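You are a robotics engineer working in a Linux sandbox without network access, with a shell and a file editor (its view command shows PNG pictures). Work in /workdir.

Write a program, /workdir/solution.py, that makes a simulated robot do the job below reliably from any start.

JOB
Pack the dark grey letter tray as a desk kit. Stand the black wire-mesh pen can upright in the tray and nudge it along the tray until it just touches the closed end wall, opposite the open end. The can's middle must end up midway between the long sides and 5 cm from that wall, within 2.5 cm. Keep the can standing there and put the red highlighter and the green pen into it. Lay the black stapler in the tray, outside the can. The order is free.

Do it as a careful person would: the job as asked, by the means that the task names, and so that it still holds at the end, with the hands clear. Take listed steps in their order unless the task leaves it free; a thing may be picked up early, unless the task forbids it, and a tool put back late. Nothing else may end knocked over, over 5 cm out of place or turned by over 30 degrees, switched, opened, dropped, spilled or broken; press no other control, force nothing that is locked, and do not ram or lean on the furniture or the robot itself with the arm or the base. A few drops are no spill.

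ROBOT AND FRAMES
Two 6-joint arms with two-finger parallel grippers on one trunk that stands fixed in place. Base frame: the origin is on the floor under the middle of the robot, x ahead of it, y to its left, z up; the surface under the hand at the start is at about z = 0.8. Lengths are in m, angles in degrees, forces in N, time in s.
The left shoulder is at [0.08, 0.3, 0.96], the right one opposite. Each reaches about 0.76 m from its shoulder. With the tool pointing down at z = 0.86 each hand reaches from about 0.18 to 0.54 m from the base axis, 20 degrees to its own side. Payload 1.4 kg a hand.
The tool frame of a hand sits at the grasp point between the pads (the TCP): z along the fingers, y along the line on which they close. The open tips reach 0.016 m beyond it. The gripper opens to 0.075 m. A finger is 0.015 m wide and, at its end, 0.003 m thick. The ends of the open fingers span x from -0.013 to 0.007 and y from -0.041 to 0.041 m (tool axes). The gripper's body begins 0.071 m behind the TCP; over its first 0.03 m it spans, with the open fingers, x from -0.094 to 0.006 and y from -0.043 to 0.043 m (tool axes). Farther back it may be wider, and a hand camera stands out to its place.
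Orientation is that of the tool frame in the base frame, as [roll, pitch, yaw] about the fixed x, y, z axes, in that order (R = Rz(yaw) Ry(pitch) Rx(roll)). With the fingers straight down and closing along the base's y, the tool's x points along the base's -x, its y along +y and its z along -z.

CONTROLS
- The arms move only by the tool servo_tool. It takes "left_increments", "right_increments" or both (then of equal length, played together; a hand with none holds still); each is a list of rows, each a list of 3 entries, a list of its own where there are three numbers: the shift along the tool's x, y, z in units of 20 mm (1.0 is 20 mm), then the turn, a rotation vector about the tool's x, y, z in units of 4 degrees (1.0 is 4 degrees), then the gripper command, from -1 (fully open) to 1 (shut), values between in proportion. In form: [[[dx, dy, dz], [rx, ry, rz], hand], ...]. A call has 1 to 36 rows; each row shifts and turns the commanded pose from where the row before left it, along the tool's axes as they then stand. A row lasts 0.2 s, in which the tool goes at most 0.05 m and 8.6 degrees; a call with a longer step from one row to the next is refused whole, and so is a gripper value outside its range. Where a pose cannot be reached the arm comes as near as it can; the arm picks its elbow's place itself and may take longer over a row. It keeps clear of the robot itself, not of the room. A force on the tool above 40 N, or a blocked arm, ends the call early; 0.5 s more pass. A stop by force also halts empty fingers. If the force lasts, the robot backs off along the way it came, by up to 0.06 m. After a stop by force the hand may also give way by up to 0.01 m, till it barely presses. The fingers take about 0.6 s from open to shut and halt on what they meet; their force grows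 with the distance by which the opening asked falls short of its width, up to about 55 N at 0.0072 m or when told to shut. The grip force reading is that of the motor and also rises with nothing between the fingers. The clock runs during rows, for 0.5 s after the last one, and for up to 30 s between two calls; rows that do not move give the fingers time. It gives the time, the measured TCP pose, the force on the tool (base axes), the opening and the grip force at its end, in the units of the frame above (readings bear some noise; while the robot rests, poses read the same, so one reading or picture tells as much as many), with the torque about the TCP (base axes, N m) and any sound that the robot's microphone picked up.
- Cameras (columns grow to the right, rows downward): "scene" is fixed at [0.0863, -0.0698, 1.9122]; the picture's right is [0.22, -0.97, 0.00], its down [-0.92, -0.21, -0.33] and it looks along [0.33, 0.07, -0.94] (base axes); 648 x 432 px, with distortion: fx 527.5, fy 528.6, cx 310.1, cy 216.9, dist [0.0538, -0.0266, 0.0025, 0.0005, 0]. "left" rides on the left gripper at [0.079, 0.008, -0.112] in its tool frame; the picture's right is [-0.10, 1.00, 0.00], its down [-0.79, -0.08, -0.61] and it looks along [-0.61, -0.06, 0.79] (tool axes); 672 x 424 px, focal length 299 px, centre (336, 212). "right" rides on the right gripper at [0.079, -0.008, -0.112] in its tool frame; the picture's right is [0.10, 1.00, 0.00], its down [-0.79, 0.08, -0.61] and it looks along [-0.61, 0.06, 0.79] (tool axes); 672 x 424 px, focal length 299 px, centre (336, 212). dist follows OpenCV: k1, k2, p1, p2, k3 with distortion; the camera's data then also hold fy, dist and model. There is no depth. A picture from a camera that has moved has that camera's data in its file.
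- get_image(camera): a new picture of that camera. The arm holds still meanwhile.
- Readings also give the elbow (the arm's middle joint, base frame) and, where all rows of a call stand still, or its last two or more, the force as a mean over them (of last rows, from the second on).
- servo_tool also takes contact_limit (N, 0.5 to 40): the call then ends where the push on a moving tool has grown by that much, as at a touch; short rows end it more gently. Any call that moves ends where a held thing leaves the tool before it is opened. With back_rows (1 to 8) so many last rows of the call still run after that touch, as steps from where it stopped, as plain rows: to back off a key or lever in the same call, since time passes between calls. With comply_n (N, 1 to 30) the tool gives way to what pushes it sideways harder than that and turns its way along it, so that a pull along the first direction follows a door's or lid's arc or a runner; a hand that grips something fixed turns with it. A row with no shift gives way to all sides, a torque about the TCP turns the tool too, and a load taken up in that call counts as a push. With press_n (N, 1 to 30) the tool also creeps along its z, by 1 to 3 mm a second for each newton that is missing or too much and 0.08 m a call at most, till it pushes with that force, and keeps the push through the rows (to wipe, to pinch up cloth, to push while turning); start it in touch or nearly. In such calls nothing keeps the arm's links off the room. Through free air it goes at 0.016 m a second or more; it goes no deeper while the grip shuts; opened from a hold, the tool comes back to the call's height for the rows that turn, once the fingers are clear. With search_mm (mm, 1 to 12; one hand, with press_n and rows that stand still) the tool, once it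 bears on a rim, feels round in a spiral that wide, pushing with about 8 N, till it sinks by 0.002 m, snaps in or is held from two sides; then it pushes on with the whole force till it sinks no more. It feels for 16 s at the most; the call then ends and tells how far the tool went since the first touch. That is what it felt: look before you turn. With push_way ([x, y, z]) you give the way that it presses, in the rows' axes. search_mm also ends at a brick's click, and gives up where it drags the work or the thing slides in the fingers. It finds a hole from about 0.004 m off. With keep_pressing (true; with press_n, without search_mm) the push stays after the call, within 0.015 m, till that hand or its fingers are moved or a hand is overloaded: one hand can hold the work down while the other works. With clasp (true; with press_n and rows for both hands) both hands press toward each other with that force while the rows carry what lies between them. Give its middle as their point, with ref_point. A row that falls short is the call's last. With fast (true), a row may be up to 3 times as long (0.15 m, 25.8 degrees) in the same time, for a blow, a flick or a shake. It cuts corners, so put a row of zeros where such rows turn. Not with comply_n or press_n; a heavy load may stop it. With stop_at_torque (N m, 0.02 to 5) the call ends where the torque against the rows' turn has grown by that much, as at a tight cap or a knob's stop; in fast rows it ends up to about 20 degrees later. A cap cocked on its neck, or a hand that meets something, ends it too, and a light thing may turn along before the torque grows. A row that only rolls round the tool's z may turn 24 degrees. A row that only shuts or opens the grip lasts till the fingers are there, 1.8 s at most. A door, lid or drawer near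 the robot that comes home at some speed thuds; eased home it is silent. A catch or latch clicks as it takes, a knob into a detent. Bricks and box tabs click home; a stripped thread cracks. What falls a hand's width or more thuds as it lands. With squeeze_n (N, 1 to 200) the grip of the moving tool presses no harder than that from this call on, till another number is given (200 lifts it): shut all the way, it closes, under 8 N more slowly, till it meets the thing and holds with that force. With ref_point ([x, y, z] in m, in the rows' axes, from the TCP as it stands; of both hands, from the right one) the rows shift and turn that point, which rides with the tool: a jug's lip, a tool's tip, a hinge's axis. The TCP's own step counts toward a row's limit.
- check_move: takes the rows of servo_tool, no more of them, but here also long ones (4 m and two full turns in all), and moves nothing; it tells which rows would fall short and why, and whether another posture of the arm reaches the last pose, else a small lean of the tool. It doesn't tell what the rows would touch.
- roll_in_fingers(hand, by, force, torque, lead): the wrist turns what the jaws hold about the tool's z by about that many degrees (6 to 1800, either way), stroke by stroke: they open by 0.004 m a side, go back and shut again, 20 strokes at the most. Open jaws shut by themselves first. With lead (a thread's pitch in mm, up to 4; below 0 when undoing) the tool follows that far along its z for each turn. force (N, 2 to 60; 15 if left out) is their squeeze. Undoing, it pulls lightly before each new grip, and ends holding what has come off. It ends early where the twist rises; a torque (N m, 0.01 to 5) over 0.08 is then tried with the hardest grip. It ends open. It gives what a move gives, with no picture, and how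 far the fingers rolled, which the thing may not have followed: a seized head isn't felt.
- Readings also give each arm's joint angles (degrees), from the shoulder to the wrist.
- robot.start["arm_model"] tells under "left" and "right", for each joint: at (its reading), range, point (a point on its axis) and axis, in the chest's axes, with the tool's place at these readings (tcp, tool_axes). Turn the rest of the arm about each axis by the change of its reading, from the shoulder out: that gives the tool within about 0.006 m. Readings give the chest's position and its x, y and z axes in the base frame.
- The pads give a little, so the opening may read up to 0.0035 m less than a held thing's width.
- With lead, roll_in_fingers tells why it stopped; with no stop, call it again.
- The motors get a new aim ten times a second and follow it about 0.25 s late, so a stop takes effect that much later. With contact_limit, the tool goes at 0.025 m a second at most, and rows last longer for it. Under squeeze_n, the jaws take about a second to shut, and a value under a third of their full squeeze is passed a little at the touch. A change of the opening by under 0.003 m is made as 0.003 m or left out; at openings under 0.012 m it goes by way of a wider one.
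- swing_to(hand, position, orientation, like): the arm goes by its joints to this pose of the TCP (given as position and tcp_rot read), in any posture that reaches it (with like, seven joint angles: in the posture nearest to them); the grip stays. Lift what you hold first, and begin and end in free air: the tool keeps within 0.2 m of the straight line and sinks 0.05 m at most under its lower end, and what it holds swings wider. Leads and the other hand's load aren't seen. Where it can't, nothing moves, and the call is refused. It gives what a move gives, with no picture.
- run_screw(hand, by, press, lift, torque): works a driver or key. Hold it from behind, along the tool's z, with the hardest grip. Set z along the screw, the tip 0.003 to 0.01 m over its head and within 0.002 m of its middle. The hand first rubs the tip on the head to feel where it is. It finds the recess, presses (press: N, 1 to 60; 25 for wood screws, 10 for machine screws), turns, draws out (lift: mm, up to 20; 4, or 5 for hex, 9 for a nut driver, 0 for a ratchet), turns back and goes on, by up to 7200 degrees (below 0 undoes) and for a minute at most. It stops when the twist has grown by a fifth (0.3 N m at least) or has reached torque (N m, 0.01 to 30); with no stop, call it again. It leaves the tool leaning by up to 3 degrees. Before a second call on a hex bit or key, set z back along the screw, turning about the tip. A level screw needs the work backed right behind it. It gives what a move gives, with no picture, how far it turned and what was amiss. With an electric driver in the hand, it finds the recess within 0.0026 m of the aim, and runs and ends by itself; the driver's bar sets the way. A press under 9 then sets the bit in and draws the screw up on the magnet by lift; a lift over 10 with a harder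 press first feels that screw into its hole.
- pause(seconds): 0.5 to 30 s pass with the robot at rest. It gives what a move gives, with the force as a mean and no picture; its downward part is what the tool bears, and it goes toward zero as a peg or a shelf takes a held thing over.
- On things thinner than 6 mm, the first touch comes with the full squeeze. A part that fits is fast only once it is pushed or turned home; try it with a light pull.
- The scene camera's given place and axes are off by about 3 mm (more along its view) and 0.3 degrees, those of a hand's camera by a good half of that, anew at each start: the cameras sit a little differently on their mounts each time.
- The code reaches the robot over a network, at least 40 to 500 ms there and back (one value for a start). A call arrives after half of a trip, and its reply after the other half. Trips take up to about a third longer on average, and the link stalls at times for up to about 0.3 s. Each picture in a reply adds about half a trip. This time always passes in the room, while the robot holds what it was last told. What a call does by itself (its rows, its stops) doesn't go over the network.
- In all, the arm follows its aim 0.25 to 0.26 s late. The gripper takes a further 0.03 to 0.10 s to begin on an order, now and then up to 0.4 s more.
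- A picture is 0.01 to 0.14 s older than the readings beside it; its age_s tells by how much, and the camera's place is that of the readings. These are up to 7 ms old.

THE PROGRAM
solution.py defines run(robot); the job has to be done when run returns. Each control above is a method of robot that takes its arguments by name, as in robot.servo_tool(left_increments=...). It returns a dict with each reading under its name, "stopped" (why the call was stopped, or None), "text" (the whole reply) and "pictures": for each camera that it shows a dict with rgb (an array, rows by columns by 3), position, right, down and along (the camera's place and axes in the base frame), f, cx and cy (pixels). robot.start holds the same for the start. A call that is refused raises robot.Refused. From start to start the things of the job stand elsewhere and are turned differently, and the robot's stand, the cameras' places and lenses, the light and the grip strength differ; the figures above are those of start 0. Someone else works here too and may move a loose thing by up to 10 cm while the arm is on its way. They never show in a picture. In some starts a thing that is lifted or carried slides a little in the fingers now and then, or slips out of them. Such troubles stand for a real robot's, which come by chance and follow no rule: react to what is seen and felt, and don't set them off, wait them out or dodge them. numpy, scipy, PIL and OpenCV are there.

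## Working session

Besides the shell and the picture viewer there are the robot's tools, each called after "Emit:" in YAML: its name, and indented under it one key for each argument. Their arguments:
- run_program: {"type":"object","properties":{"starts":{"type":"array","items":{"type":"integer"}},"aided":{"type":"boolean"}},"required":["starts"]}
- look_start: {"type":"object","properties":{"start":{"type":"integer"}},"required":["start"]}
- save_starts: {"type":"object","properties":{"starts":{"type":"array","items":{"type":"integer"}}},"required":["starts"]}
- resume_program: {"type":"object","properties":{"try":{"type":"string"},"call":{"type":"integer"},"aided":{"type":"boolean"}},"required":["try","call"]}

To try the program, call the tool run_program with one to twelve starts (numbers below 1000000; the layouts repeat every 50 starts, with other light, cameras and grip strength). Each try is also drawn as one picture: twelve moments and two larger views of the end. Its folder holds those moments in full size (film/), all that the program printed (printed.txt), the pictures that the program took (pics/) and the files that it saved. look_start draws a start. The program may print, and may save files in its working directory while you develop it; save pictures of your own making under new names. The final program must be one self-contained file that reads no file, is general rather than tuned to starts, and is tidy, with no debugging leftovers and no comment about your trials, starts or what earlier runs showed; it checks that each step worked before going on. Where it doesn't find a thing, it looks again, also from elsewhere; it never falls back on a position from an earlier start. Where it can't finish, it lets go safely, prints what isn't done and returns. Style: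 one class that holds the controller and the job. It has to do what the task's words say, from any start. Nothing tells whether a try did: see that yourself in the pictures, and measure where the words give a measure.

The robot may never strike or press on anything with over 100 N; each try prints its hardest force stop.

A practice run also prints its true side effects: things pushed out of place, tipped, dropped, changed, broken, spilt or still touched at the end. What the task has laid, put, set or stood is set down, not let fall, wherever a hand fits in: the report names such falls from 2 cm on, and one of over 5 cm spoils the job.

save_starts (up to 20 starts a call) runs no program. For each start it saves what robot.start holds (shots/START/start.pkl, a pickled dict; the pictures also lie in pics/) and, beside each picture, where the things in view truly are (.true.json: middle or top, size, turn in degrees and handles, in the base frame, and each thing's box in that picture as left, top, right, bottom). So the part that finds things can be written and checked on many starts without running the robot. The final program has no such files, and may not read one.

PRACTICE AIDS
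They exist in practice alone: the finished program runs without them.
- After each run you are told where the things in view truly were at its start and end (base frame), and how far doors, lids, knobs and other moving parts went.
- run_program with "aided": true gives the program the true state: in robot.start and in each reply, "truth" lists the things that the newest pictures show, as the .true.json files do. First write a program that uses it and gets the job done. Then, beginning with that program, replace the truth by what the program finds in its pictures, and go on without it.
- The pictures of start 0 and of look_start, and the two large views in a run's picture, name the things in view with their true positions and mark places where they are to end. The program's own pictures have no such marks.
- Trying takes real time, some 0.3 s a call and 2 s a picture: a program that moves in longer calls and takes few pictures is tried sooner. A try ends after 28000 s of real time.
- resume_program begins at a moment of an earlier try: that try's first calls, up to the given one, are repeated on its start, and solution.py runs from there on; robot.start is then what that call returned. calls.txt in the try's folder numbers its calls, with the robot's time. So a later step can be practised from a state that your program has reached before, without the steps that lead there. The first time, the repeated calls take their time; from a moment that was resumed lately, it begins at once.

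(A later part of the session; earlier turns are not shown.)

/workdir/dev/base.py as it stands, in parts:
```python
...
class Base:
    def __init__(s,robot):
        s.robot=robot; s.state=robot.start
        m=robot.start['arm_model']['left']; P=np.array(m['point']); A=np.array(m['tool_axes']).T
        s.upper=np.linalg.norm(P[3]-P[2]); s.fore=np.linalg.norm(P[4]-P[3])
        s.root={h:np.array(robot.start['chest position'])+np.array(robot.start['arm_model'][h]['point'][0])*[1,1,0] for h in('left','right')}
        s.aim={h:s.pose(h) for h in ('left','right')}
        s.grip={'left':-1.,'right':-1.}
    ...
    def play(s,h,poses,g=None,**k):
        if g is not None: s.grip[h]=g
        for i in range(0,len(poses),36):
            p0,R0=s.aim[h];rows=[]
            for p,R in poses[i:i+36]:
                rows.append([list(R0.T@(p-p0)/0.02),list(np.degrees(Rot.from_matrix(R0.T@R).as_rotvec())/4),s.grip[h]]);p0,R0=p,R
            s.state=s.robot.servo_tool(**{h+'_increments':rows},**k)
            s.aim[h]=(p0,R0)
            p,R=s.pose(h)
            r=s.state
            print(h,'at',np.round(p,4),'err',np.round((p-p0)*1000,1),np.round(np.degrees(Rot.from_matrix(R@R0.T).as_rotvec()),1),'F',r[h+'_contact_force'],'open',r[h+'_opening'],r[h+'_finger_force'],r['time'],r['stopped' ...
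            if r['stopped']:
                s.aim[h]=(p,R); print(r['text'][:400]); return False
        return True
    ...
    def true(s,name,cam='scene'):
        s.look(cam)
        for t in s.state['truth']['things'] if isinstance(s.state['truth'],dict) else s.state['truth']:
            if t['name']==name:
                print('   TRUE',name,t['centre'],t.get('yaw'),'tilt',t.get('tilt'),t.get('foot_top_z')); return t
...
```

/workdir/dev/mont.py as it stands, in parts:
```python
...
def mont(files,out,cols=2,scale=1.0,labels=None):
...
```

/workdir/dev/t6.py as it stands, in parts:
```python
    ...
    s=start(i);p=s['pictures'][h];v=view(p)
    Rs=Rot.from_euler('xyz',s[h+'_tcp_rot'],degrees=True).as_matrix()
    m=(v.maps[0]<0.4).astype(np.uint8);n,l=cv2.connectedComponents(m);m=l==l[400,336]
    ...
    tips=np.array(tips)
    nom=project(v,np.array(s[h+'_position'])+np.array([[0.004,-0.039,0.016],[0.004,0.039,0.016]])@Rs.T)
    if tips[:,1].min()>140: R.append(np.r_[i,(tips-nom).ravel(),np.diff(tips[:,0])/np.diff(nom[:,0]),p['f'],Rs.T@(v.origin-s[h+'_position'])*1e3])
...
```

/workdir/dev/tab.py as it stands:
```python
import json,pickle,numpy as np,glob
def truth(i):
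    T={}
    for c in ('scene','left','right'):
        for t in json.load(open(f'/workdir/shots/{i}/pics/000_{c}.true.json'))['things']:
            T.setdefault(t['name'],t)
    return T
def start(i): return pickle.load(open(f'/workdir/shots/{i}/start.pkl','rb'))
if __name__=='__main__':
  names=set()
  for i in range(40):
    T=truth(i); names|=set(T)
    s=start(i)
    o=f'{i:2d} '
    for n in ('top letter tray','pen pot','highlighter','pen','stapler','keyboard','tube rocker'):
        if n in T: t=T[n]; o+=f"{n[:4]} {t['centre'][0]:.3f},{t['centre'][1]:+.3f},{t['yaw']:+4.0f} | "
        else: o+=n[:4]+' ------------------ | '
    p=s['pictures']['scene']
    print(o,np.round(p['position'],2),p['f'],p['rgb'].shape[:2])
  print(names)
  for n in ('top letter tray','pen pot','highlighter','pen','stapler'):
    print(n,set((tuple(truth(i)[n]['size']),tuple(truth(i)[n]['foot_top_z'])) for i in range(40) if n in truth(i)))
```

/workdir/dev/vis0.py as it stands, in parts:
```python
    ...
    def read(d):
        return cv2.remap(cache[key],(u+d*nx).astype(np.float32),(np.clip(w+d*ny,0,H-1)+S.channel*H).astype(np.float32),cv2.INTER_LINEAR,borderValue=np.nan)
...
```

```bash
mkdir -p /workdir/src; cd /workdir; cat > src/a_head.py <<'E'
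"""Packs a letter tray as a desk kit: pen can against the closed end, two pens in the can, stapler beside it.

The job runs as a loop: look at the table, do the first step that is still open, look again.
Poses are 4 x 4 matrices in the base frame, lengths are in m and angles in degrees. A thing's frame
lies under its middle, with x along it (for the tray: toward the closed end). An arm's angles are
azimuth, shoulder, elbow, wrist pitch, wrist swing and roll.
"""
from types import SimpleNamespace as Record

import cv2
import numpy as np
from numpy.linalg import inv, norm
from scipy.optimize import least_squares
from scipy.spatial.transform import Rotation

TABLE = 0.8
TRAY_FLOOR, TRAY_HEIGHT = 0.004, 0.072
TRAY_OUTSIDE, TRAY_INSIDE = np.array([0.17, 0.125]), np.array([0.1625, 0.1175])
CAN_RADIUS, CAN_BORE, CAN_HEIGHT, CAN_FLOOR = 0.04, 0.036, 0.098, 0.003
CAN_AT_WALL = TRAY_INSIDE[0] - CAN_RADIUS
SIZES = {'highlighter': (0.122, 0.017, 0.017), 'pen': (0.142, 0.01, 0.01), 'stapler': (0.15, 0.038, 0.058)}
PENS = ('highlighter', 'pen')

# Per thing: the opening to come down with, the opening to let go with, the squeeze (N) and the lift.
HANDLING = {
    'can': Record(opening=0.052, release=0.036, squeeze=35, lift=0.09),
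    'highlighter': Record(opening=0.042, release=0.036, squeeze=25, lift=0.07),
    'pen': Record(opening=0.036, release=0.03, squeeze=25, lift=0.07),
    'stapler': Record(opening=0.07, release=0.058, squeeze=45, lift=0.09),
}

FULL_OPENING, FINGERTIP = 0.075, 0.016
SHOULDER_AHEAD, ELBOW_STRAIGHT, WRIST_LENGTH, WRIST_TO_TCP = 0.02, 13.8, 0.0741, (0.0445, 0, 0.166)
LOWEST = np.array([-100, -80, ELBOW_STRAIGHT + 8, -86, -86, -116])
HIGHEST = np.array([100, 110, 165, 86, 86, 116])
DEAD_BAND = np.array([0.25, 0.5, 0.35, 0.3, 0.4, 0.35])
OFFSET_SPREAD = np.array([1.2, 1.0, 1.4, 2.4, 2.2, 3.2])
DOWN = np.diag([-1., 1, -1, 1])
DARK, RED, GREEN = range(3)


def pose(x=0., y=0., z=0., yaw=0., pitch=0., roll=0.):
    """Poses with R = Rz(yaw) Ry(pitch) Rx(roll); the arguments broadcast."""
    x, y, z, *angles = np.broadcast_arrays(x, y, z, yaw, pitch, roll)
    (ca, cb, cc), (sa, sb, sc) = np.cos(np.radians(angles)), np.sin(np.radians(angles))
    zero = np.zeros(x.shape)
    return np.stack([ca * cb, ca * sb * sc - sa * cc, ca * sb * cc + sa * sc, x,
                     sa * cb, sa * sb * sc + ca * cc, sa * sb * cc - ca * sc, y,
                     -sb, cb * sc, cb * cc, z, zero, zero, zero, zero + 1], -1).reshape(x.shape + (4, 4))


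def apply(poses, points):
    """Points (M x 3) carried by each of the poses."""
    return np.asarray(points) @ np.swapaxes(poses[..., :3, :3], -1, -2) + poses[..., None, :3, 3]


def spot(poses):
    """The position part of poses."""
    return poses[..., :3, 3]


def shift(vectors):
    """Poses that only translate."""
    return pose(*np.moveaxis(np.asarray(vectors, float), -1, 0))


def bearing(vectors):
    """The direction of vectors about the vertical."""
    return np.degrees(np.arctan2(vectors[..., 1], vectors[..., 0]))


def grid(*axes):
    """All combinations of the given values, as one flat array per axis."""
    return [axis.ravel() for axis in np.meshgrid(*axes, indexing='ij')]


def circle(radius, height, count):
    """Points on a level circle."""
    angle = np.arange(count) * 2 * np.pi / count
    return np.c_[radius * np.cos(angle), radius * np.sin(angle), np.full(count, height)]


class DeskKit:
    """The controller of both arms and the job that they do."""

    def __init__(self, robot):
        self.robot = robot
        self.reading = robot.start
        self.random = np.random.default_rng(0)
        self.outlines = self.make_outlines()
        self.things = {}
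        self.packed = set()
        self.scene_error = np.eye(4)
        self.sightings = []
        self.nudges = 0
        self.arms = [self.make_arm('left', 1), self.make_arm('right', -1)]

E
cat > src/b_motion.py <<'E'
    # ------------------------------------------------------------------ kinematics

    def make_arm(self, name, side):
        """An arm's measures and running state. `offset` is its true angles less its read ones."""
        points = np.array(self.robot.start['arm_model'][name]['point'])
        arm = Record(name=name, side=side, root=self.robot.start['chest position'] + points[0] * [1, 1, 0],
                     upper=norm(points[3] - points[2]), fore=norm(points[4] - points[3]),
                     offset=np.zeros(6), mount=np.zeros(3), calibrated=False,
                     slack=np.zeros(6), lag=np.zeros(6), width=FULL_OPENING, load=None,
                     rest=np.array([55. * side, -20, 110, 60, 0, 0]))
        arm.aim = self.read_tool(arm)
        arm.angles = self.measure(arm)
        return arm

    def read_tool(self, arm):
        return pose(*self.reading[arm.name + '_position'], *self.reading[arm.name + '_tcp_rot'][::-1])

    def measure(self, arm):
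        """The arm's true angles by the last reading."""
        return self.inverse(arm, self.read_tool(arm)) + arm.offset

    @staticmethod
    def chain(arm, angles):
        """The shoulder, the elbow, the wrist's pitch joint and the wrist's centre."""
        azimuth, shoulder, elbow, pitch = np.radians(np.moveaxis(angles, -1, 0)[:4])
        slopes = [np.pi / 2 + 0 * shoulder, shoulder, shoulder + elbow - np.radians(ELBOW_STRAIGHT),
                  shoulder + elbow + pitch]
        links = [length * np.stack([np.sin(slope) * np.cos(azimuth), np.sin(slope) * np.sin(azimuth), np.cos(slope)], -1)
                 for length, slope in zip((SHOULDER_AHEAD, arm.upper, arm.fore, WRIST_LENGTH), slopes)]
        return arm.root + np.cumsum(links, 0)

    def forward(self, arm, angles):
        azimuth, shoulder, elbow, pitch, swing, roll = np.moveaxis(angles, -1, 0)
        wrist = pose(*np.moveaxis(self.chain(arm, angles)[-1], -1, 0), azimuth, shoulder + elbow + pitch - 180, swing)
        return wrist @ DOWN @ pose(yaw=roll) @ pose(*WRIST_TO_TCP)

    @staticmethod
    def inverse(arm, tools):
        """The angles for tool poses; out of reach, the elbow comes out straight."""
        axes = tools[..., :3, :3]
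        wrist = spot(tools) - axes @ WRIST_TO_TCP - arm.root
        azimuth = np.arctan2(wrist[..., 1], wrist[..., 0])
        cos, sin = np.cos(azimuth), np.sin(azimuth)
        along = axes[..., 2]
        tilt = np.arctan2(along[..., 0] * cos + along[..., 1] * sin, -along[..., 2])
        swing = np.arcsin(np.clip(along[..., 1] * cos - along[..., 0] * sin, -1, 1))
        back = -np.stack([np.cos(tilt) * cos, np.cos(tilt) * sin, np.sin(tilt)], -1)
        roll = np.arctan2(-(back * axes[..., 1]).sum(-1), (back * axes[..., 0]).sum(-1))
        out = norm(wrist[..., :2], axis=-1) - SHOULDER_AHEAD - WRIST_LENGTH * np.sin(tilt)
        up = wrist[..., 2] + WRIST_LENGTH * np.cos(tilt)
        bend = np.arccos(np.clip((out ** 2 + up ** 2 - arm.upper ** 2 - arm.fore ** 2) / (2 * arm.upper * arm.fore), -1, 1))
        shoulder = np.arctan2(out, up) - np.arctan2(arm.fore * np.sin(bend), arm.upper + arm.fore * np.cos(bend))
        elbow = bend + np.radians(ELBOW_STRAIGHT)
        return np.degrees(np.stack([azimuth, shoulder, elbow, np.pi - tilt - shoulder - elbow, swing, roll], -1))

    @staticmethod
    def leeway(arm, angles):
        """How far the angles keep from the nearest end of their ranges, both as read and as they are."""
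        room = np.minimum(angles - np.maximum(arm.offset, 0) - LOWEST, HIGHEST + np.minimum(arm.offset, 0) - angles)
        return room.min(-1)

    # ------------------------------------------------------------------ motion

    def command(self, arm, rows, **options):
        """Plays rows of (shift, turn) with the arm's present opening; raises if the robot stops them."""
        grip = float(np.clip(1 - 2 * arm.width / FULL_OPENING, -1, 1))
        rows = [[list(step / 0.02), list(turn / 4), grip] for step, turn in rows]
        for first in range(0, len(rows), 36):
            self.reading = self.robot.servo_tool(**{arm.name + '_increments': rows[first:first + 36]}, **options)
            if self.reading['stopped']:
                arm.aim, arm.angles = self.read_tool(arm), self.measure(arm)
                arm.slack, arm.lag = np.zeros(6), np.zeros(6)
                raise RuntimeError('the %s arm was stopped: %s' % (arm.name, self.reading['stopped'][:120]))

    def follow(self, arm, path, pace=0.025):
        """Moves along a path of true angles, leading each joint by its dead band."""
        path = np.vstack([arm.angles, path])
        tools = self.forward(arm, path)
        steps = inv(tools[:-1]) @ tools[1:]
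        turns = np.degrees(Rotation.from_matrix(steps[:, :3, :3]).magnitude())
        progress = np.r_[0, np.cumsum(np.maximum(norm(spot(steps), axis=1) / pace, turns / 5) + 1e-9)]
        share = np.linspace(0, 1, int(1.2 * progress[-1]) + 3)[1:]
        eased = (share - 0.1 * np.sin(2 * np.pi * share)) * progress[-1]
        rows = []
        for angles in np.stack([np.interp(eased, progress, joint) for joint in path.T], -1):
            arm.slack = np.clip(arm.slack + (angles - arm.angles) / 0.12, -1, 1)
            aim = self.forward(arm, angles - arm.offset + arm.lag + DEAD_BAND * arm.slack)
            step = inv(arm.aim) @ aim
            turn = Rotation.from_matrix(step[:3, :3]).as_rotvec()
            parts = int(max(norm(spot(step)) / 0.048, np.degrees(norm(turn)) / 8.3)) + 1
            rows += [(Rotation.from_rotvec(-turn * part / parts).apply(spot(step) / parts), np.degrees(turn) / parts)
                     for part in range(parts)]
            arm.aim, arm.angles = aim, angles
        self.command(arm, rows)

    def settle(self, arm, tolerance=0.002):
        """Takes out what friction and sag have left between the wanted pose and the measured one."""
        wanted = arm.angles
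        probes = [[0, 0, 0], [0.1, 0, 0], [0, 0.05, 0]]
        for attempt in range(4):
            found = self.measure(arm)
            arm.lag = np.clip(arm.lag + arm.angles - found, -4, 4)
            arm.angles = found
            miss = apply(self.forward(arm, found), probes) - apply(self.forward(arm, wanted), probes)
            if attempt == 3 or norm(miss, axis=1).max() < tolerance:
                break
            self.follow(arm, wanted)

    def slide(self, arm, tools, pace=0.012):
        """Moves through tool poses that lie close together."""
        path = self.inverse(arm, tools)
        if self.leeway(arm, path).min() < -4:
            raise RuntimeError('the %s arm does not reach far enough' % arm.name)
        self.follow(arm, path, pace)

    def travel(self, arm, goal):
        """Goes to the given angles by the clearest of a number of bowed paths."""
        span = goal - arm.angles
        share = np.linspace(0, 1, int(np.abs(span * [1, 1, 1, 0.6, 0.6, 0.4]).max() / 1.5) + 12)[:, None]
        bow = np.minimum(1, 1.5 * np.sin(np.pi * share))
        ends = self.clearance(arm, np.array([arm.angles, goal]))
        allowed = np.minimum(0.035, np.minimum(ends[0] + 0.15 * share[:, 0], ends[1] + 0.15 * (1 - share[:, 0])))
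        raised = np.outer([0, 2, 4, 7, 10, 14, 20], [0, -1, 0, 0.5, 0, 0])
        varied = self.random.normal([0, -10, 5, 0, 0, 0], [14, 10, 14, 12, 0, 0], (120, 6))
        for bows in (raised, np.vstack([raised, varied])):
            paths = arm.angles + share * span + bow * bows[:, None]
            paths[:, :-1] = np.clip(paths[:, :-1], LOWEST + arm.offset, HIGHEST + arm.offset)
            lack = (allowed - self.clearance(arm, paths.reshape(-1, 6)).reshape(len(bows), -1)).max(1)
            best = np.argmin(np.maximum(lack, 0) / 0.001 + norm(bows, axis=1) / 5)
            if lack[best] < 0.004:
                break
        if lack[best] > 0.02:
            raise RuntimeError('no clear way for the %s arm' % arm.name)
        self.follow(arm, paths[best], 0.02 if arm.load else 0.03)

    def jaws(self, arm, width, **options):
        """Sets the opening and returns what it reads then."""
        arm.width = width
        self.command(arm, [(np.zeros(3), np.zeros(3))] * 2, **options)
        return self.reading[arm.name + '_opening']

    def ascent(self, arm, tools, way, give, shares):
        """Poses along `way` from the tools; `give` leans and draws in the far end so that it stays in reach."""
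        shares = np.reshape(shares, (-1,) + (1,) * (tools.ndim - 2))
        pivot = shift(spot(tools)) @ pose(yaw=bearing(spot(tools) - arm.root))
        lean = pose(x=-0.0015 * give * shares ** 2, pitch=-give * shares ** 2)
        return shift(shares[..., None] * way) @ pivot @ lean @ inv(pivot) @ tools

    def way_out(self, arm, tool, way):
        """The straightest reachable run of poses from the tool pose along `way`."""
        runs = [self.ascent(arm, tool, np.asarray(way), give, np.linspace(0, 1, 16)) for give in (0, 3, 6, 10, 15, 22)]
        return max(runs, key=lambda run: min(self.leeway(arm, self.inverse(arm, run[1:])).min(), 3))

    def withdraw(self, arm, way):
        self.slide(arm, self.way_out(arm, self.forward(arm, arm.angles), way), 0.015)

    def park(self, arm):
        """Lifts the hand clear and folds the arm away to its side."""
        if np.abs(arm.angles - arm.rest).max() > 10:
            height = spot(self.forward(arm, arm.angles))[2] - TABLE
            if height < 0.13:
                self.withdraw(arm, [0, 0, 0.16 - height])
            self.travel(arm, arm.rest)

    # ------------------------------------------------------------------ room and clearance

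    @staticmethod
    def finger_points(widths, count):
        """Points on the edges and backs of both fingers, in the tool frame, for each opening."""
        depth = FINGERTIP - 0.068 * np.linspace(0, 1, count) ** 1.3
        stations = [-0.052, -0.04, -0.018, FINGERTIP]
        slant = np.interp(depth, stations, [-0.094, -0.065, -0.04, -0.006])
        thick = np.interp(depth, stations, [0.027, 0.027, 0.011, 0.003])
        finger = np.vstack([np.c_[0.006 + across * (slant - 0.006), out * thick, depth]
                            for across, out in ((0, 0), (0, 1), (0.5, 1), (1, 0.7), (1, 0))])
        finger = finger + np.multiply.outer(widths, [0, 0.5, 0])[..., None, :]
        return np.concatenate([finger, finger * [1, -1, 1]], -2)

    def arm_parts(self, arm, angles):
        """Groups of balls (centres, radius) that cover the arm up to the roots of the fingers."""
        tools, (shoulder, elbow, wrist, centre) = self.forward(arm, angles), self.chain(arm, angles)
        share = np.linspace(0, 1, 5)[:, None]
        body = np.stack(grid([-0.076, -0.044, -0.012], [-0.028, 0, 0.028], [-0.078]), -1)
        return [(apply(tools, body), 0.023),
                (apply(tools, [[-0.0445, 0, -0.11], [-0.0445, 0, -0.14]]), 0.035),
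                (apply(tools, [[x, 0.008 * arm.side, -0.118] for x in (0, 0.017, 0.034, 0.051, 0.068)]), 0.009),
                (apply(tools, [[0.085, 0.008 * arm.side, -0.118]]), 0.018)] + [
            (start[..., None, :] + share * (end - start)[..., None, :], 0.045)
            for start, end in ((centre, wrist), (wrist, elbow), (elbow, shoulder))]

    @staticmethod
    def balls(name):
        """Centres and radius of balls that stand for a carried thing."""
        if name == 'can':
            return np.vstack([circle(CAN_RADIUS - 0.004, z, 14) for z in (0.004, 0.05, CAN_HEIGHT - 0.004)]), 0.004
        length, width, height = SIZES[name]
        x, z = grid(np.linspace(width - length, length - width, 12) / 2, np.unique([width / 2, height - width / 2]))
        return np.c_[x, 0 * x, z], width / 2

    def obstacles(self):
        """Boxes (name, frame, half size): the things, the robot's stand, and the sides where other gear may stand."""
        boxes = []

        def add(name, frame, low, high):
            boxes.append((name, frame @ shift(np.add(low, high) / 2), np.abs(np.subtract(high, low)) / 2))

        add('stand', np.eye(4), (-0.3, -0.42, 0), (0.14, 0.42, 0.895))
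        add('stand', np.eye(4), (-0.1, -0.06, 0), (0.06, 0.06, 2))
        left, right, back = 0.15, -0.15, 0.7
        for name, frame in self.things.items():
            if name in SIZES and not (name in PENS and name in self.packed):
                add(name, frame, np.multiply(SIZES[name], [-0.5, -0.5, 0]), np.multiply(SIZES[name], [0.5, 0.5, 1]))
            reach = np.stack(grid([-1, 1], [-1, 1], [0]), -1) * ([*TRAY_OUTSIDE, 0] if name == 'tray' else 0.05)
            x, y, _ = apply(frame, reach).T
            left, right, back = max(left, y.max()), min(right, y.min()), max(back, x.max())
        if 'tray' in self.things:
            tray, (x, y), (inner_x, inner_y) = self.things['tray'], TRAY_OUTSIDE, TRAY_INSIDE
            add('floor', tray, (-x, -y, 0), (x, y, TRAY_FLOOR))
            add('tray', tray, (inner_x, -y, 0), (x, y, TRAY_HEIGHT))
            add('tray', tray, (-x, -y, 0), (-inner_x, y, 0.024))
            for side in (-1, 1):
                add('tray', tray, (-x, side * inner_y, 0), (x, side * y, TRAY_HEIGHT))
                add('tray', tray, (-x, side * (y - 0.035), 0), (-inner_x, side * y, TRAY_HEIGHT))
        add('gear', np.eye(4), (0.48, left + 0.03, 0), (2, 2, 2))
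        add('gear', np.eye(4), (0.56, -2, 0), (2, right - 0.04, TABLE + 0.13))
        add('gear', np.eye(4), (back + 0.05, -2, 0), (2, 2, 2))
        return boxes

    def distance(self, points, skip=()):
        """The distance of points from everything on the table and from the table itself."""
        points = points.astype(np.float32)
        gap = points[..., 2] - (-1 if 'table' in skip else TABLE)
        for name, frame, half in self.obstacles():
            if name not in skip:
                beyond = np.abs(apply(inv(frame).astype(np.float32), points)) - half.astype(np.float32)
                outside = np.maximum(beyond, 0) ** 2
                inside = np.minimum(np.maximum(np.maximum(beyond[..., 0], beyond[..., 1]), beyond[..., 2]), 0)
                gap = np.minimum(gap, np.sqrt(outside[..., 0] + outside[..., 1] + outside[..., 2]) + inside)
        if 'can' in self.things and 'can' not in skip:
            x, y, z = np.moveaxis(apply(inv(self.things['can']), points), -1, 0)
            aside, above = np.abs(np.hypot(x, y) - CAN_RADIUS + 0.0015), np.maximum(np.abs(z - CAN_HEIGHT / 2) - CAN_HEIGHT / 2, 0)
            gap = np.minimum(gap, np.hypot(aside, above) - 0.0015)
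            if self.packed & set(PENS) and 'pens' not in skip:
                gap = np.minimum(gap, np.hypot(aside, np.maximum(z - CAN_HEIGHT - 0.025, 0)) - 0.015)
        return gap

    def clearance(self, arm, angles, width=None, load=None, touch=()):
        """The least gap around the arm and its load. The fingers and the load may meet what `touch` names."""
        load = load or arm.load
        held = (load.name,) if load else ()
        tools = self.forward(arm, angles)
        fingers = apply(tools, self.finger_points(arm.width if width is None else width, 8))
        gap = self.distance(fingers, held + touch).min(-1)
        parts = self.arm_parts(arm, angles)
        centres = np.concatenate([part for part, _ in parts], -2)[..., :-2, :]
        radii = np.concatenate([np.full(part.shape[-2], radius) for part, radius in parts])[:-2]
        other = next(other for other in self.arms if other is not arm)
        around = np.minimum(self.distance(centres, held), centres[..., 2] - TABLE - 0.02)
        around = np.minimum(around, norm(centres - self.chain(other, other.angles)[-1], axis=-1) - 0.17)
        around = np.minimum(around, norm(centres - arm.root, axis=-1) - 0.06)
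        gap = np.minimum(gap, (around - radii).min(-1))
        if load:
            centres, radius = self.balls(load.name)
            gap = np.minimum(gap, self.distance(apply(tools @ inv(load.grasp), centres), held + touch).min(-1) - radius)
        return gap

    def rate(self, arm, tools, width, touch, name=None, grasps=None, way=(0, 0, 0.08)):
        """The cost of working at each tool pose (infinite where it can't be done), with `name` held by `grasps`."""
        shape = tools.shape[:-2]
        tools = tools.reshape(-1, 4, 4)
        way = np.broadcast_to(way, shape + (3,)).reshape(-1, 3)
        angles = self.inverse(arm, tools)
        room = self.leeway(arm, angles)
        cost = np.full(len(tools), np.inf)
        for chunk in np.array_split(np.flatnonzero(room > 0), np.count_nonzero(room > 0) // 1000 + 1):
            if not len(chunk):
                continue
            above = np.max([self.leeway(arm, self.inverse(arm, self.ascent(arm, tools[chunk], way[chunk], give, 1.)[0]))
                            - give / 2 for give in (0, 6, 15)], 0)
            load = name and Record(name=name, grasp=np.broadcast_to(grasps, shape + (4, 4)).reshape(-1, 4, 4)[chunk])
            gap = self.clearance(arm, angles[chunk], np.broadcast_to(width, shape).ravel()[chunk], load, touch)
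            strain = (np.maximum(1 - room[chunk] / 12, 0) ** 2 + np.maximum(1 - above / 5, 0) ** 2 / 4
                      + (angles[chunk, 4] / 100) ** 2 + (angles[chunk, 5] / 250) ** 2)
            cost[chunk] = np.where((gap > 0.004) & (above > -7), strain + 5 * np.maximum(1 - gap / 0.024, 0) ** 2, np.inf)
        return cost.reshape(shape)

E
cat > src/d_job.py <<'E'
    # ------------------------------------------------------------------ grasps and places

    def grasps(self, name):
        """Tool poses in the thing's frame, what each costs, and its cost if the thing is only set down again."""
        tip = DOWN @ pose(z=-FINGERTIP)
        if name == 'can':
            tilt, side = grid(np.arange(0, 73, 4.), [-1, 1])
            depth = np.interp(tilt, [0, 25, 45, 65, 72], [0.022, 0.025, 0.025, 0.018, 0.014])
            ahead = np.interp(tilt, [0, 25, 45, 65, 72], [-0.01, 0, 0.013, 0.024, 0.027])
            cost = ((tilt - 25) / 35) ** 2
            return pose(ahead, side * 0.037, CAN_HEIGHT - depth, pitch=-tilt) @ tip, cost
        length, width, _ = SIZES[name]
        if name == 'stapler':
            heading, along, lean, aside = grid([0, 180], [-0.035, -0.018, 0, 0.018], np.arange(-20, 61, 8.), [0])
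            height = 0.012 + 0.006 * np.sin(np.radians(np.abs(lean)))
            cost = (along / 0.035) ** 2 + (lean / 55) ** 2
            return pose(yaw=heading) @ pose(along, 0, height, pitch=-lean) @ tip, cost
        heading, along, lean, aside = grid([0, 180], [length / 2 - 0.018, 0], [-24, -16, -8, 0, 12, 24, 36, 46], [-14, -7, 0, 7, 14])
        sine = np.abs(np.sin(np.radians([aside, lean])))
        depth = width / 2 - (width / 2 + 0.003) * sine[0] - 0.005 * sine[1]
        cost = (aside / (500 * width + 6)) ** 2 + (lean / 50) ** 2
        return pose(z=width / 2, yaw=heading, roll=aside) @ pose(along, 0, -depth, pitch=-lean) @ tip, cost

    def spun(self, arm, frames, turns):
        """Upright can frames at the same places, turned so that the hand comes from the arm's side, plus `turns`."""
        return shift(spot(frames)) @ pose(yaw=bearing(spot(frames) - arm.root) + turns)

    def rate_stands(self, arm, name, frames, grasps, width, held):
        """Cost [grasp, frame] of taking or setting down a thing that stands at the frames, and the tool poses."""
        turns = np.arange(-48, 49, 12.)[:, None, None] if name == 'can' else np.zeros((1, 1, 1))
        tools = (self.spun(arm, frames, turns) if name == 'can' else frames[None, None]) @ grasps[:, None]
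        cost = self.rate(arm, tools, width, ('table', 'floor', name), name if held else None, grasps[:, None],
                         (0, 0, HANDLING[name].lift))
        best = cost.argmin(0)[None]
        return np.take_along_axis(cost, best, 0)[0], np.take_along_axis(tools, best[..., None, None], 0)[0]

    def rate_insertions(self, arm, name, grasps, count):
        """Cost [grasp, try] of holding a pen in the can with its tip on the bottom, the tool poses and the ways out."""
        length, width, _ = SIZES[name]
        can = spot(self.things['can'])
        ends = apply(inv(grasps), [[-length / 2, 0, width / 2], [length / 2, 0, width / 2]])
        tip = ends[np.arange(len(ends)), ends[..., 0].argmax(1)]
        down = (2 * tip - ends.sum(1)) / length
        upright = pose(pitch=-np.degrees(np.arctan2(down[:, 0], down[:, 2]))) @ DOWN @ shift(-(tip - 0.045 * down))
        turn, pitch, roll = self.random.uniform([-50, -22, -15], [50, 22, 15], (count, 3)).T * np.linspace(0.2, 1, count)
        middle = can + [0, 0, CAN_FLOOR + 0.049]
        tools = pose(*middle, bearing(can - arm.root) + turn, pitch, roll) @ upright[:, None]
        ways = -(tools[..., :3, :3] @ down[:, None, :, None])[..., 0]
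        cost = self.rate(arm, tools, HANDLING[name].release, ('pens', 'floor', 'table'), way=0.115 * ways)
        return cost + (np.degrees(np.arccos(ways[..., 2].clip(-1, 1))) / 18) ** 2, tools, 0.115 * ways

    def rate_goals(self, arm, name, grasps, count):
        """Cost [grasp, try] of bringing a thing to where the job wants it, the tool poses and the ways out."""
        if name in PENS:
            return self.rate_insertions(arm, name, grasps, count)
        if name == 'can':
            travel = np.array([0.06, 0.075, 0.09])
            frames, extra = pose(CAN_AT_WALL - travel, 0, TRAY_FLOOR), ((travel - 0.06) / 0.04) ** 2
        else:
            x, y, yaw = self.random.uniform([-0.13, -0.085, 0], [0.13, 0.085, 360], (30 * count, 3)).T
            frames = pose(x, y, TRAY_FLOOR, yaw)
            centres, radius = self.balls(name)
            gap = self.distance(apply(self.things['tray'] @ frames, centres), ('table', 'floor', name)).min(1) - radius
            inside = (np.abs(apply(frames, centres)[..., :2]) < TRAY_INSIDE).all((1, 2))
            keep = np.flatnonzero(inside & (gap > 0.012))[:3 * count]
            frames, extra = frames[keep], np.maximum(1 - gap[keep] / 0.04, 0) ** 2
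        cost, tools = self.rate_stands(arm, name, self.things['tray'] @ frames, grasps, HANDLING[name].release, True)
        return cost + extra, tools, np.broadcast_to([0, 0, HANDLING[name].lift], cost.shape + (3,))

    def free_stands(self, name, count):
        """Frames on bare table, among the job's things, where a thing can wait for a new grasp."""
        x, y, yaw = self.random.uniform([self.front, -0.25, 0], [0.62, 0.3, 360], (40 * count, 3)).T
        frames = pose(x, y, TABLE, yaw)
        centres, radius = self.balls(name)
        points = apply(frames, centres)
        gap = self.distance(points, ('table', name)).min(1) - radius
        good = (gap > 0.03) & (points[..., 0].min(1) > self.front) & self.bare(points, name).all(1)
        reach = np.max([norm((spot(frames) - arm.root)[:, :2], axis=1) for arm in self.arms], 0)
        order = np.argsort(reach + self.random.uniform(0, 0.12, len(reach)))
        return frames[order[good[order]][:count]]

    def plan(self, name):
        """The arm to take a thing, its grasps with their further costs, and a place to wait if one move won't do."""
        grasps, own = self.grasps(name)
        handling = HANDLING[name]
        takes = [own + self.rate_stands(arm, name, self.things[name][None], grasps, handling.opening, False)[0][:, 0]
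                 for arm in self.arms]
        goals = [self.rate_goals(arm, name, grasps, 40)[0].min(1, initial=np.inf) for arm in self.arms]
        totals = [(take + goal).min() for take, goal in zip(takes, goals)]
        side = int(np.argmin(totals))
        cost, plan = totals[side], Record(arm=self.arms[side], grasps=grasps, further=own + goals[side], stand=None)
        if cost > 3:
            stands = self.free_stands(name, 30 if name == 'can' else 250)
            rates = [self.rate_stands(arm, name, stands, grasps, handling.opening, False)[0] for arm in self.arms]
            second = np.min([((own + goal)[:, None] + rate).min(0) for goal, rate in zip(goals, rates)], 0)
            for arm, take, rate in zip(self.arms, takes, rates):
                both = (take[:, None] + rate).min(0) + second + 1.5
                if both.min(initial=np.inf) < cost:
                    best = both.argmin()
                    cost, plan = both[best], Record(arm=arm, grasps=grasps, further=own + rate[:, best], stand=stands[best])
        if not np.isfinite(cost):
            raise RuntimeError('found no way to move the ' + name)
        plan.cost = cost
        return plan

    # ------------------------------------------------------------------ steps

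    def approach(self, arm, tool, way):
        """Goes to the free end of the way to a tool pose and returns the run of poses down to it."""
        run = self.way_out(arm, tool, way)[::-1]
        self.travel(arm, self.inverse(arm, run[0]))
        return run

    def descend(self, arm, run, press):
        """Follows a run down, steadies the hand on the way and ends `press` beyond its last pose."""
        self.slide(arm, run[:9])
        self.settle(arm)
        self.slide(arm, np.concatenate([run[9:], [pose(z=-press) @ run[-1]]]), 0.008)
        return spot(self.forward(arm, self.measure(arm)))[2] - spot(run[-1])[2]

    def pick(self, name, plan):
        """Looks at a thing from close by, takes it and lifts it."""
        arm, handling = plan.arm, HANDLING[name]
        arm.width = handling.opening
        for _ in range(4):
            cost, tools = self.rate_stands(arm, name, self.things[name][None], plan.grasps, arm.width, False)
            cost = cost[:, 0] + plan.further + norm(self.inverse(arm, tools[:, 0]) - arm.angles, axis=1) / 150
            best = cost.argmin()
            if not np.isfinite(cost[best]):
                raise RuntimeError('the %s is out of reach now' % name)
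            run = self.way_out(arm, tools[best, 0], [0, 0, handling.lift])[::-1]
            near = norm(spot(run[0]) - spot(self.forward(arm, arm.angles))) < 0.02
            self.travel(arm, self.inverse(arm, run[0]))
            if near:
                break
            self.inspect(arm, name)
        short = self.descend(arm, run, 0.003 if name in PENS else 0)
        if short > 0.009:
            raise RuntimeError('the fingers met something on the way to the ' + name)
        opening = self.jaws(arm, 0, squeeze_n=handling.squeeze)
        low, high = (0.0012, 0.02) if name == 'can' else (SIZES[name][1] - 0.006, SIZES[name][1] + 0.007)
        if not low < opening < high:
            self.jaws(arm, handling.opening)
            raise RuntimeError('the fingers missed the %s (opening %.4f)' % (name, opening))
        grasp = pose(z=short) @ plan.grasps[best]
        arm.load = Record(name=name, grasp=grasp, opening=opening, taken=run[-1])
        self.withdraw(arm, [0, 0, handling.lift])
        self.check_load(arm)

    def check_load(self, arm):
        if self.reading[arm.name + '_opening'] < 0.3 * arm.load.opening:
            name, arm.load = arm.load.name, None
            raise RuntimeError('the %s slipped out of the fingers' % name)

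    def release(self, arm, way):
        name = arm.load.name
        self.things[name] = self.forward(arm, self.measure(arm)) @ inv(arm.load.grasp)
        arm.load = None
        self.jaws(arm, HANDLING[name].release)
        self.withdraw(arm, way)

    def put(self, arm, stand):
        """Sets the load down at its goal, or on the given stand."""
        name, grasp = arm.load.name, arm.load.grasp[None]
        if stand is None:
            cost, tools, ways = self.rate_goals(arm, name, grasp, 400)
        else:
            cost, tools = self.rate_stands(arm, name, stand[None], grasp, HANDLING[name].release, True)
            ways = np.array([[[0, 0, HANDLING[name].lift]]])
        if not np.isfinite(cost).any():
            raise RuntimeError('found no way to set the %s down' % name)
        best = cost[0].argmin()
        run = self.approach(arm, tools[0, best], ways[0, best])
        self.check_load(arm)
        inserting = stand is None and name in PENS
        if inserting:
            self.settle(arm)
        self.descend(arm, run, 0.002 if inserting else 0.004)
        self.release(arm, 0.6 * ways[0, best] if inserting else ways[0, best])

    def move(self, name):
        """Carries a thing to its goal, or to a place from where that can be done."""
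        plan = self.plan(name)
        self.pick(name, plan)
        self.put(plan.arm, plan.stand)

    def pushers(self, arm, frame, count):
        """Random hand poses, in a frame under the can with x along the push, that touch the can and keep it on course.

        Returns the poses, their openings and their costs. Most stand behind the can; some reach into its mouth.
        """
        tilt, swing, roll, width, height = self.random.uniform(
            [0, -55, -112, 0.02, 0.035], [80, 55, 112, 0.06, CAN_HEIGHT - 0.012], (count, 5)).T
        within = np.arange(count) % 4 == 0
        width = np.where(within, 0, width)
        heading = bearing(spot(frame) - arm.root) - bearing(frame[:3, 0]) - swing / 3
        tools = pose(0, 0, height, heading, -tilt, swing) @ DOWN @ pose(z=-FINGERTIP, yaw=roll)
        keep = self.leeway(arm, self.inverse(arm, frame @ pose(x=np.where(within, 0.02, -0.035)) @ tools)) > 0
        tools, width, within = tools[keep], width[keep], within[keep]
        ahead, aside, up = np.moveaxis(apply(tools, self.finger_points(width, 20)), -1, 0).astype(np.float32)

        def touch(lateral, top):
            """Where along the push the can's middle is when the hand meets it, and how high they meet."""
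            chord = np.where(within, CAN_BORE, CAN_RADIUS)[:, None] ** 2 - (aside - lateral[:, None]) ** 2
            half = np.sqrt(np.abs(chord))
            middle = np.where(within[:, None], np.where(chord > 0, ahead - half, 1), np.where(chord > 0, ahead + half, -1))
            middle = np.where(up < top, middle, -1)
            return middle.max(1), up[np.arange(len(up)), middle.argmax(1)]

        laterals = np.arange(-0.032, 0.033, 0.002)
        curve = np.array([touch(np.full(len(tools), lateral), CAN_HEIGHT)[0] for lateral in laterals])
        guide = np.minimum(curve[:-8], curve[8:]) - curve[4:-4]
        lateral, guide = laterals[4:-4][guide.argmax(0)], guide.max(0)
        middle, level = touch(lateral, CAN_HEIGHT)
        ramp = (touch(lateral, CAN_HEIGHT + 0.006)[0] - touch(lateral, CAN_HEIGHT - 0.006)[0]) / 0.012
        good = (guide > 0.0006) & (guide < 0.006) & (ramp < 1.1) & (np.abs(middle) < 0.1)
        cost = 1.5 * within + ramp ** 2 + (level / 0.09) ** 2 + np.maximum(1 - guide / 0.0025, 0) ** 2
        return (pose(-middle, -lateral) @ tools)[good], width[good], cost[good]

    def nudge(self):
        """Pushes the standing can along the tray until it meets the closed end."""
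        start = spot(self.things['can'])
        end = apply(self.things['tray'], [[CAN_AT_WALL + 0.004 + 0.003 * min(self.nudges, 3), 0, TRAY_FLOOR]])[0]
        frame, length = pose(*start[:2], end[2], bearing(end - start)), norm((end - start)[:2])
        options = []
        for arm in self.arms:
            tools, widths, cost = self.pushers(arm, frame, 6000)
            if len(cost):
                cost = cost + self.rate(arm, frame @ pose(x=-0.018) @ tools, widths, ('pens', 'table')) / 2
                cost = cost + self.rate(arm, frame @ pose(x=length) @ tools, widths, ('can', 'pens', 'table'))
                options.append((cost.min(), arm, tools[cost.argmin()], widths[cost.argmin()]))
        cost, arm, tool, width = min(options, key=lambda option: option[0], default=(np.inf,) * 4)
        if not np.isfinite(cost):
            raise RuntimeError('found no way to nudge the can')
        self.nudge_plan = (cost, arm.name, tool, width)
        arm.width = width
        run = self.approach(arm, frame @ pose(x=-0.018) @ tool, [0, 0, CAN_HEIGHT + 0.045 - spot(tool)[2]])
        if self.descend(arm, run, 0) > 0.009:
            raise RuntimeError('the fingers met something beside the can')
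        self.settle(arm)
        self.slide(arm, frame @ pose(x=np.linspace(-0.018, length, 20)) @ tool, 0.004)
        self.settle(arm)
        self.nudges += 1
        self.things['can'] = shift(end)
        self.slide(arm, frame @ pose(x=np.linspace(length, length - 0.015, 5)) @ tool, 0.008)
        self.withdraw(arm, [0, 0, CAN_HEIGHT + 0.045 - spot(tool)[2]])

E
cat > dev/mock.py <<'E'
import sys,time,pickle;sys.path.insert(0,'dev')
from tab import truth,start
exec(''.join(open('src/'+f).read() for f in('a_head.py','b_motion.py','d_job.py')))
np.set_printoptions(suppress=True,linewidth=200,precision=3)
NAMES={'can':'pen pot','highlighter':'highlighter','pen':'pen','stapler':'stapler'}
def true_things(T):
    out={}
    t=T.get('top letter tray') or T.get('letter tray')
    if t: c=t.get('centre',t.get('top'));out['tray']=pose(c[0],c[1],0.8,t['yaw']+90)
    for n,k in NAMES.items():
        if k in T: c=T[k]['centre'];out[n]=pose(c[0],c[1],T[k]['foot_top_z'][0],T[k]['yaw'])
    return out
class Mock(DeskKit):
    def make_outlines(s): return {}
    def command(s,arm,rows,**k): s.rows+=len(rows);s.reading={arm.name+'_opening':0.01}
    def measure(s,arm): return arm.angles.copy() if hasattr(arm,'angles') else DeskKit.measure(s,arm)
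    def jaws(s,arm,w,**k): arm.width=w;return 0.006 if s.cur=='can' else SIZES[s.cur][1]
    def check_load(s,arm): pass
    def inspect(s,arm,name): pass
    def bare(s,p,name): return np.ones(p.shape[:-1],bool)
    def follow(s,arm,path,pace=0.025):
        s.trace.append((arm.name,np.vstack([arm.angles,path]),arm.width));DeskKit.follow(s,arm,path,pace)
def job(i,things=None):
    s=Mock(Record(start=start(i%40)));s.rows=0;s.trace=[];s.things=things or true_things(truth(i));o=f'{i:2d} '
    s.front=min(spot(s.things[n])[0] for n in SIZES)
    t0=time.time()
    try:
        for a in s.arms: s.park(a)
        for n in('can','nudge','highlighter','pen','stapler'):
            s.cur=n
            if n=='nudge':
                s.nudge();c,h,t,w=s.nudge_plan;o+=f'|nudge {h[0]} {c:.1f} w{w*1e3:.0f} h{t[2,3]*1e3:.0f} '
                s.things['can']=s.things['tray']@pose(CAN_AT_WALL,0,TRAY_FLOOR)
                for a in s.arms: s.park(a)
                continue
            o+='|'+n[:3]
            for k in range(4):
                p=s.plan(n);o+=f' {p.arm.name[0]}{p.cost:.1f}';s.pick(n,p);g=p.arm.load.grasp
                o+=f'({np.degrees(np.arccos(-g[2,2])):.0f})';s.put(p.arm,p.stand)
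                if p.stand is None: s.packed.add(n)
                s.park(p.arm)
                if p.stand is None: break
            else: o+=' LOOP'
    except RuntimeError as e: o+=' FAIL '+str(e)
    print(o,f'rows {s.rows} t {time.time()-t0:.0f}',flush=True)
    return s
if __name__=='__main__':
    for i in map(int,sys.argv[1:]): job(i)
E
export OMP_NUM_THREADS=1 OPENBLAS_NUM_THREADS=1; python3 dev/mock.py 0 1 2 3
```

```text
 0 |can r1.5(20) l0.0(24)|nudge l 1.2 w48 h98 |hig r3.5(0) l2.7(16)|pen l0.6(16)|sta l0.2(20) rows 991 t 10
 1 |can r0.3(44)|nudge l 2.4 w51 h80 |hig r1.4(8)|pen l1.2(0)|sta l6.3(12) l8.3(20) FAIL found no way to move the stapler rows 860 t 9
 2 |can r2.0(44) l0.2(40)|nudge l 3.3 w40 h90 |hig r2.9(0) l1.6(16)|pen l1.8(12) l0.5(8)|sta FAIL found no way to move the stapler rows 997 t 11
 3 |can l1.5(60)|nudge l 1.2 w42 h90 |hig l1.9(21)|pen l0.1(8)|sta l0.2(20) rows 725 t 5
```

```bash
cd /workdir; export OMP_NUM_THREADS=1 OPENBLAS_NUM_THREADS=1; (python3 dev/mock.py $(seq 4 21) > v/m1.txt 2>&1 & python3 dev/mock.py $(seq 22 39) > v/m2.txt 2>&1; wait); cat v/m1.txt v/m2.txt
```

```text
 4 |can r2.1(32) l0.6(52) FAIL found no way to nudge the can rows 295 t 3
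 5 |can r1.0(56)|nudge l 0.9 w56 h88 |hig l2.7(21)|pen l2.0(12) r0.1(8)|sta l2.5(36) rows 865 t 9
 6 |can r6.3(68) l0.7(52) FAIL found no way to nudge the can rows 320 t 3
 7 |can l1.1(56)|nudge l 1.4 w60 h74 |hig l1.9(16)|pen l0.3(16)|sta l0.8(28) rows 712 t 6
 8 |can r2.3(60)|nudge l 1.1 w47 h92 |hig r2.7(0) l1.1(16)|pen r1.5(16)|sta l0.5(4) rows 899 t 9
 9 |can FAIL found no way to move the can rows 48 t 1
10 |can r0.5(48)|nudge l 1.2 w44 h97 |hig r1.2(16)|pen r0.4(16)|sta r0.5(20) rows 736 t 7
11 |can r2.1(32) l0.6(48)|nudge l 1.2 w39 h90  FAIL no clear way for the left arm rows 382 t 4
12 |can r1.6(56)|nudge r 1.7 w46 h87 |hig r2.1(16)|pen r1.1(7)|sta l0.6(28) rows 720 t 7
13 |can l0.3(44) FAIL no clear way for the left arm rows 187 t 2
14 |can l0.1(36)|nudge l 1.0 w59 h88 |hig l2.4(25)|pen l0.5(16)|sta l0.3(20) rows 739 t 6
15 |can r3.3(60) l0.3(44)|nudge l 1.8 w41 h80 |hig r3.1(12) l1.9(8)|pen r1.9(0)|sta l6.1(12) r5.6(12) r4.7(4) FAIL found no way to move the stapler rows 1357 t 14
16 |can r0.3(40)|nudge l 0.9 w51 h75 |hig r1.2(16)|pen r0.5(16)|sta l0.1(12) rows 687 t 7
17 |can r0.3(44)|nudge l 1.9 w53 h91 |hig r1.1(16)|pen l0.7(17)|sta l2.5(36) rows 732 t 7
18 |can r2.7(52) l0.6(48)|nudge l 1.3 w41 h87  FAIL no clear way for the left arm rows 399 t 4
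19 |can r0.3(40)|nudge l 0.9 w58 h79 |hig r2.7(12) r0.9(16)|pen r1.6(7)|sta l0.2(4) rows 889 t 10
20 |can l0.1(36)|nudge l 0.8 w47 h75 |hig r1.6(11)|pen r0.2(8)|sta l3.0(36) rows 681 t 7
21 |can r1.6(20) l0.1(36)|nudge r 2.0 w34 h87 |hig l1.6(17)|pen l0.8(0)|sta l5.9(44) rows 880 t 9
22 |can r2.9(56) l0.5(44)|nudge l 0.9 w56 h83 |hig l2.3(21)|pen l0.3(8)|sta l0.9(28) rows 868 t 7
23 |can l0.4(48)|nudge l 1.0 w42 h88 |hig r2.6(0) l1.6(16)|pen l0.3(16)|sta l0.2(12) rows 875 t 9
24 |can r0.0(28)|nudge l 1.1 w55 h93 |hig r2.0(8)|pen l0.2(16)|sta l0.2(20) rows 705 t 7
25 |can l0.3(44)|nudge l 1.0 w48 h93 |hig l3.6(12) l2.4(16)|pen l0.4(16)|sta FAIL found no way to move the stapler rows 727 t 8
26 |can r1.0(48)|nudge r 0.9 w54 h84 |hig r1.1(16)|pen r1.7(0)|sta r0.7(28) rows 706 t 6
27 |can l0.6(48)|nudge l 0.9 w52 h80 |hig l1.9(24)|pen l3.8(21)|sta l0.4(20) rows 642 t 6
28 |can r0.0(20)|nudge l 0.8 w57 h86 |hig r1.3(16)|pen r4.1(18) r0.2(16)|sta r0.1(20) rows 821 t 10
29 |can r0.4(48)|nudge l 1.1 w51 h80 |hig l1.0(16)|pen r0.1(8)|sta l2.4(36) rows 747 t 7
30 |can r0.3(44)|nudge l 1.2 w60 h91 |hig r2.7(0) r0.9(16)|pen l1.0(11)|sta l2.6(36) rows 869 t 9
31 |can r0.3(44)|nudge l 1.3 w53 h87 |hig r1.1(16)|pen r0.3(16)|sta l0.9(28) rows 750 t 7
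32 |can l3.0(64)|nudge l 2.6 w42 h91 |hig r1.1(16)|pen l0.6(17)|sta FAIL found no way to move the stapler rows 601 t 6
33 |can l1.3(48)|nudge l 0.9 w53 h87 |hig r1.5(16)|pen l0.4(16)|sta l0.3(20) rows 667 t 6
34 |can r0.1(36)|nudge l 0.9 w57 h86 |hig r1.2(16)|pen r0.1(8)|sta l0.7(20) rows 701 t 7
35 |can l1.0(56)|nudge l 1.0 w47 h85 |hig l2.6(21)|pen r0.4(8)|sta l0.3(20) rows 780 t 6
36 |can r2.3(44) l0.5(44)|nudge l 1.3 w44 h94 |hig l2.5(12) l1.1(16)|pen l0.1(8)|sta l0.5(4) rows 1002 t 10
37 |can l0.0(20)|nudge l 0.9 w52 h80 |hig r1.4(16)|pen l0.4(16)|sta l0.1(12) rows 641 t 6
38 |can l0.5(48)|nudge l 1.0 w40 h82 |hig r1.1(16)|pen l0.2(8)|sta l0.9(20) rows 735 t 6
39 |can l0.0(32)|nudge l 1.0 w57 h84 |hig l1.9(24)|pen l2.6(7)|sta l0.4(20) rows 653 t 5
```

```bash
cd /workdir; export OMP_NUM_THREADS=1; python3 - <<'E'
import sys;sys.path.insert(0,'dev')
from tab import *;from mont import mont
import json,cv2
ims=[]
for i in range(40):
    for t in json.load(open(f'shots/{i}/pics/000_left.true.json'))['things']:
        if t['name']=='stapler' and 'box' in t:
            b=t['box']
            if (b[2]-b[0])*(b[3]-b[1])>9000: ims.append((i,b))
print(ims)
print([t for t in truth(3).values() if 'stapler' in t['name']])
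sel=[i for i,b in ims][:6]
mont([(255*(cv2.imread(f'shots/{i}/pics/000_left.png')[:300]/255.)**0.55).astype(np.uint8) for i in sel],'v/a.png',2,1.1,[str(i) for i in sel])
E
```

```text
[(1, [188, 122, 394, 201]), (2, [297, 95, 464, 240]), (4, [201, 88, 346, 251]), (5, [282, 68, 508, 134]), (6, [0, 145, 138, 298]), (8, [132, 0, 264, 102]), (9, [304, 0, 505, 131]), (13, [128, 0, 192, 173]), (14, [308, 34, 486, 204]), (15, [141, 182, 328, 233]), (17, [189, 0, 290, 108]), (18, [88, 102, 311, 154]), (20, [159, 17, 394, 111]), (21, [50, 96, 297, 152]), (22, [185, 108, 397, 152]), (25, [387, 176, 591, 227]), (26, [11, 142, 169, 222]), (27, [308, 0, 564, 65]), (29, [74, 0, 251, 134]), (30, [102, 106, 315, 157]), (31, [0, 1, 228, 90]), (32, [191, 52, 361, 199]), (33, [439, 0, 659, 189]), (34, [109, 0, 203, 109]), (35, [98, 88, 326, 151]), (36, [338, 100, 564, 193]), (37, [436, 0, 527, 170])]
[{'name': 'stapler', 'centre': [0.398, 0.347, 0.816], 'size': [0.15, 0.038, 0.032], 'yaw': -4.0, 'tilt': 0, 'foot_top_z': [0.8, 0.832], 'box': [179, 217, 212, 249]}, {'name': 'stapler arm', 'centre': [0.399, 0.347, 0.841], 'handles': [[0.358, 0.35, 0.856]], 'moves': 'turns', 'axis': [-0.06, -1.0, 0.0], 'pivot': [0.457, 0.343, 0.824], 'now': -0.0, 'shut_open': [0.0, 9.0], 'box': [178, 214, 206, 243]}]
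```

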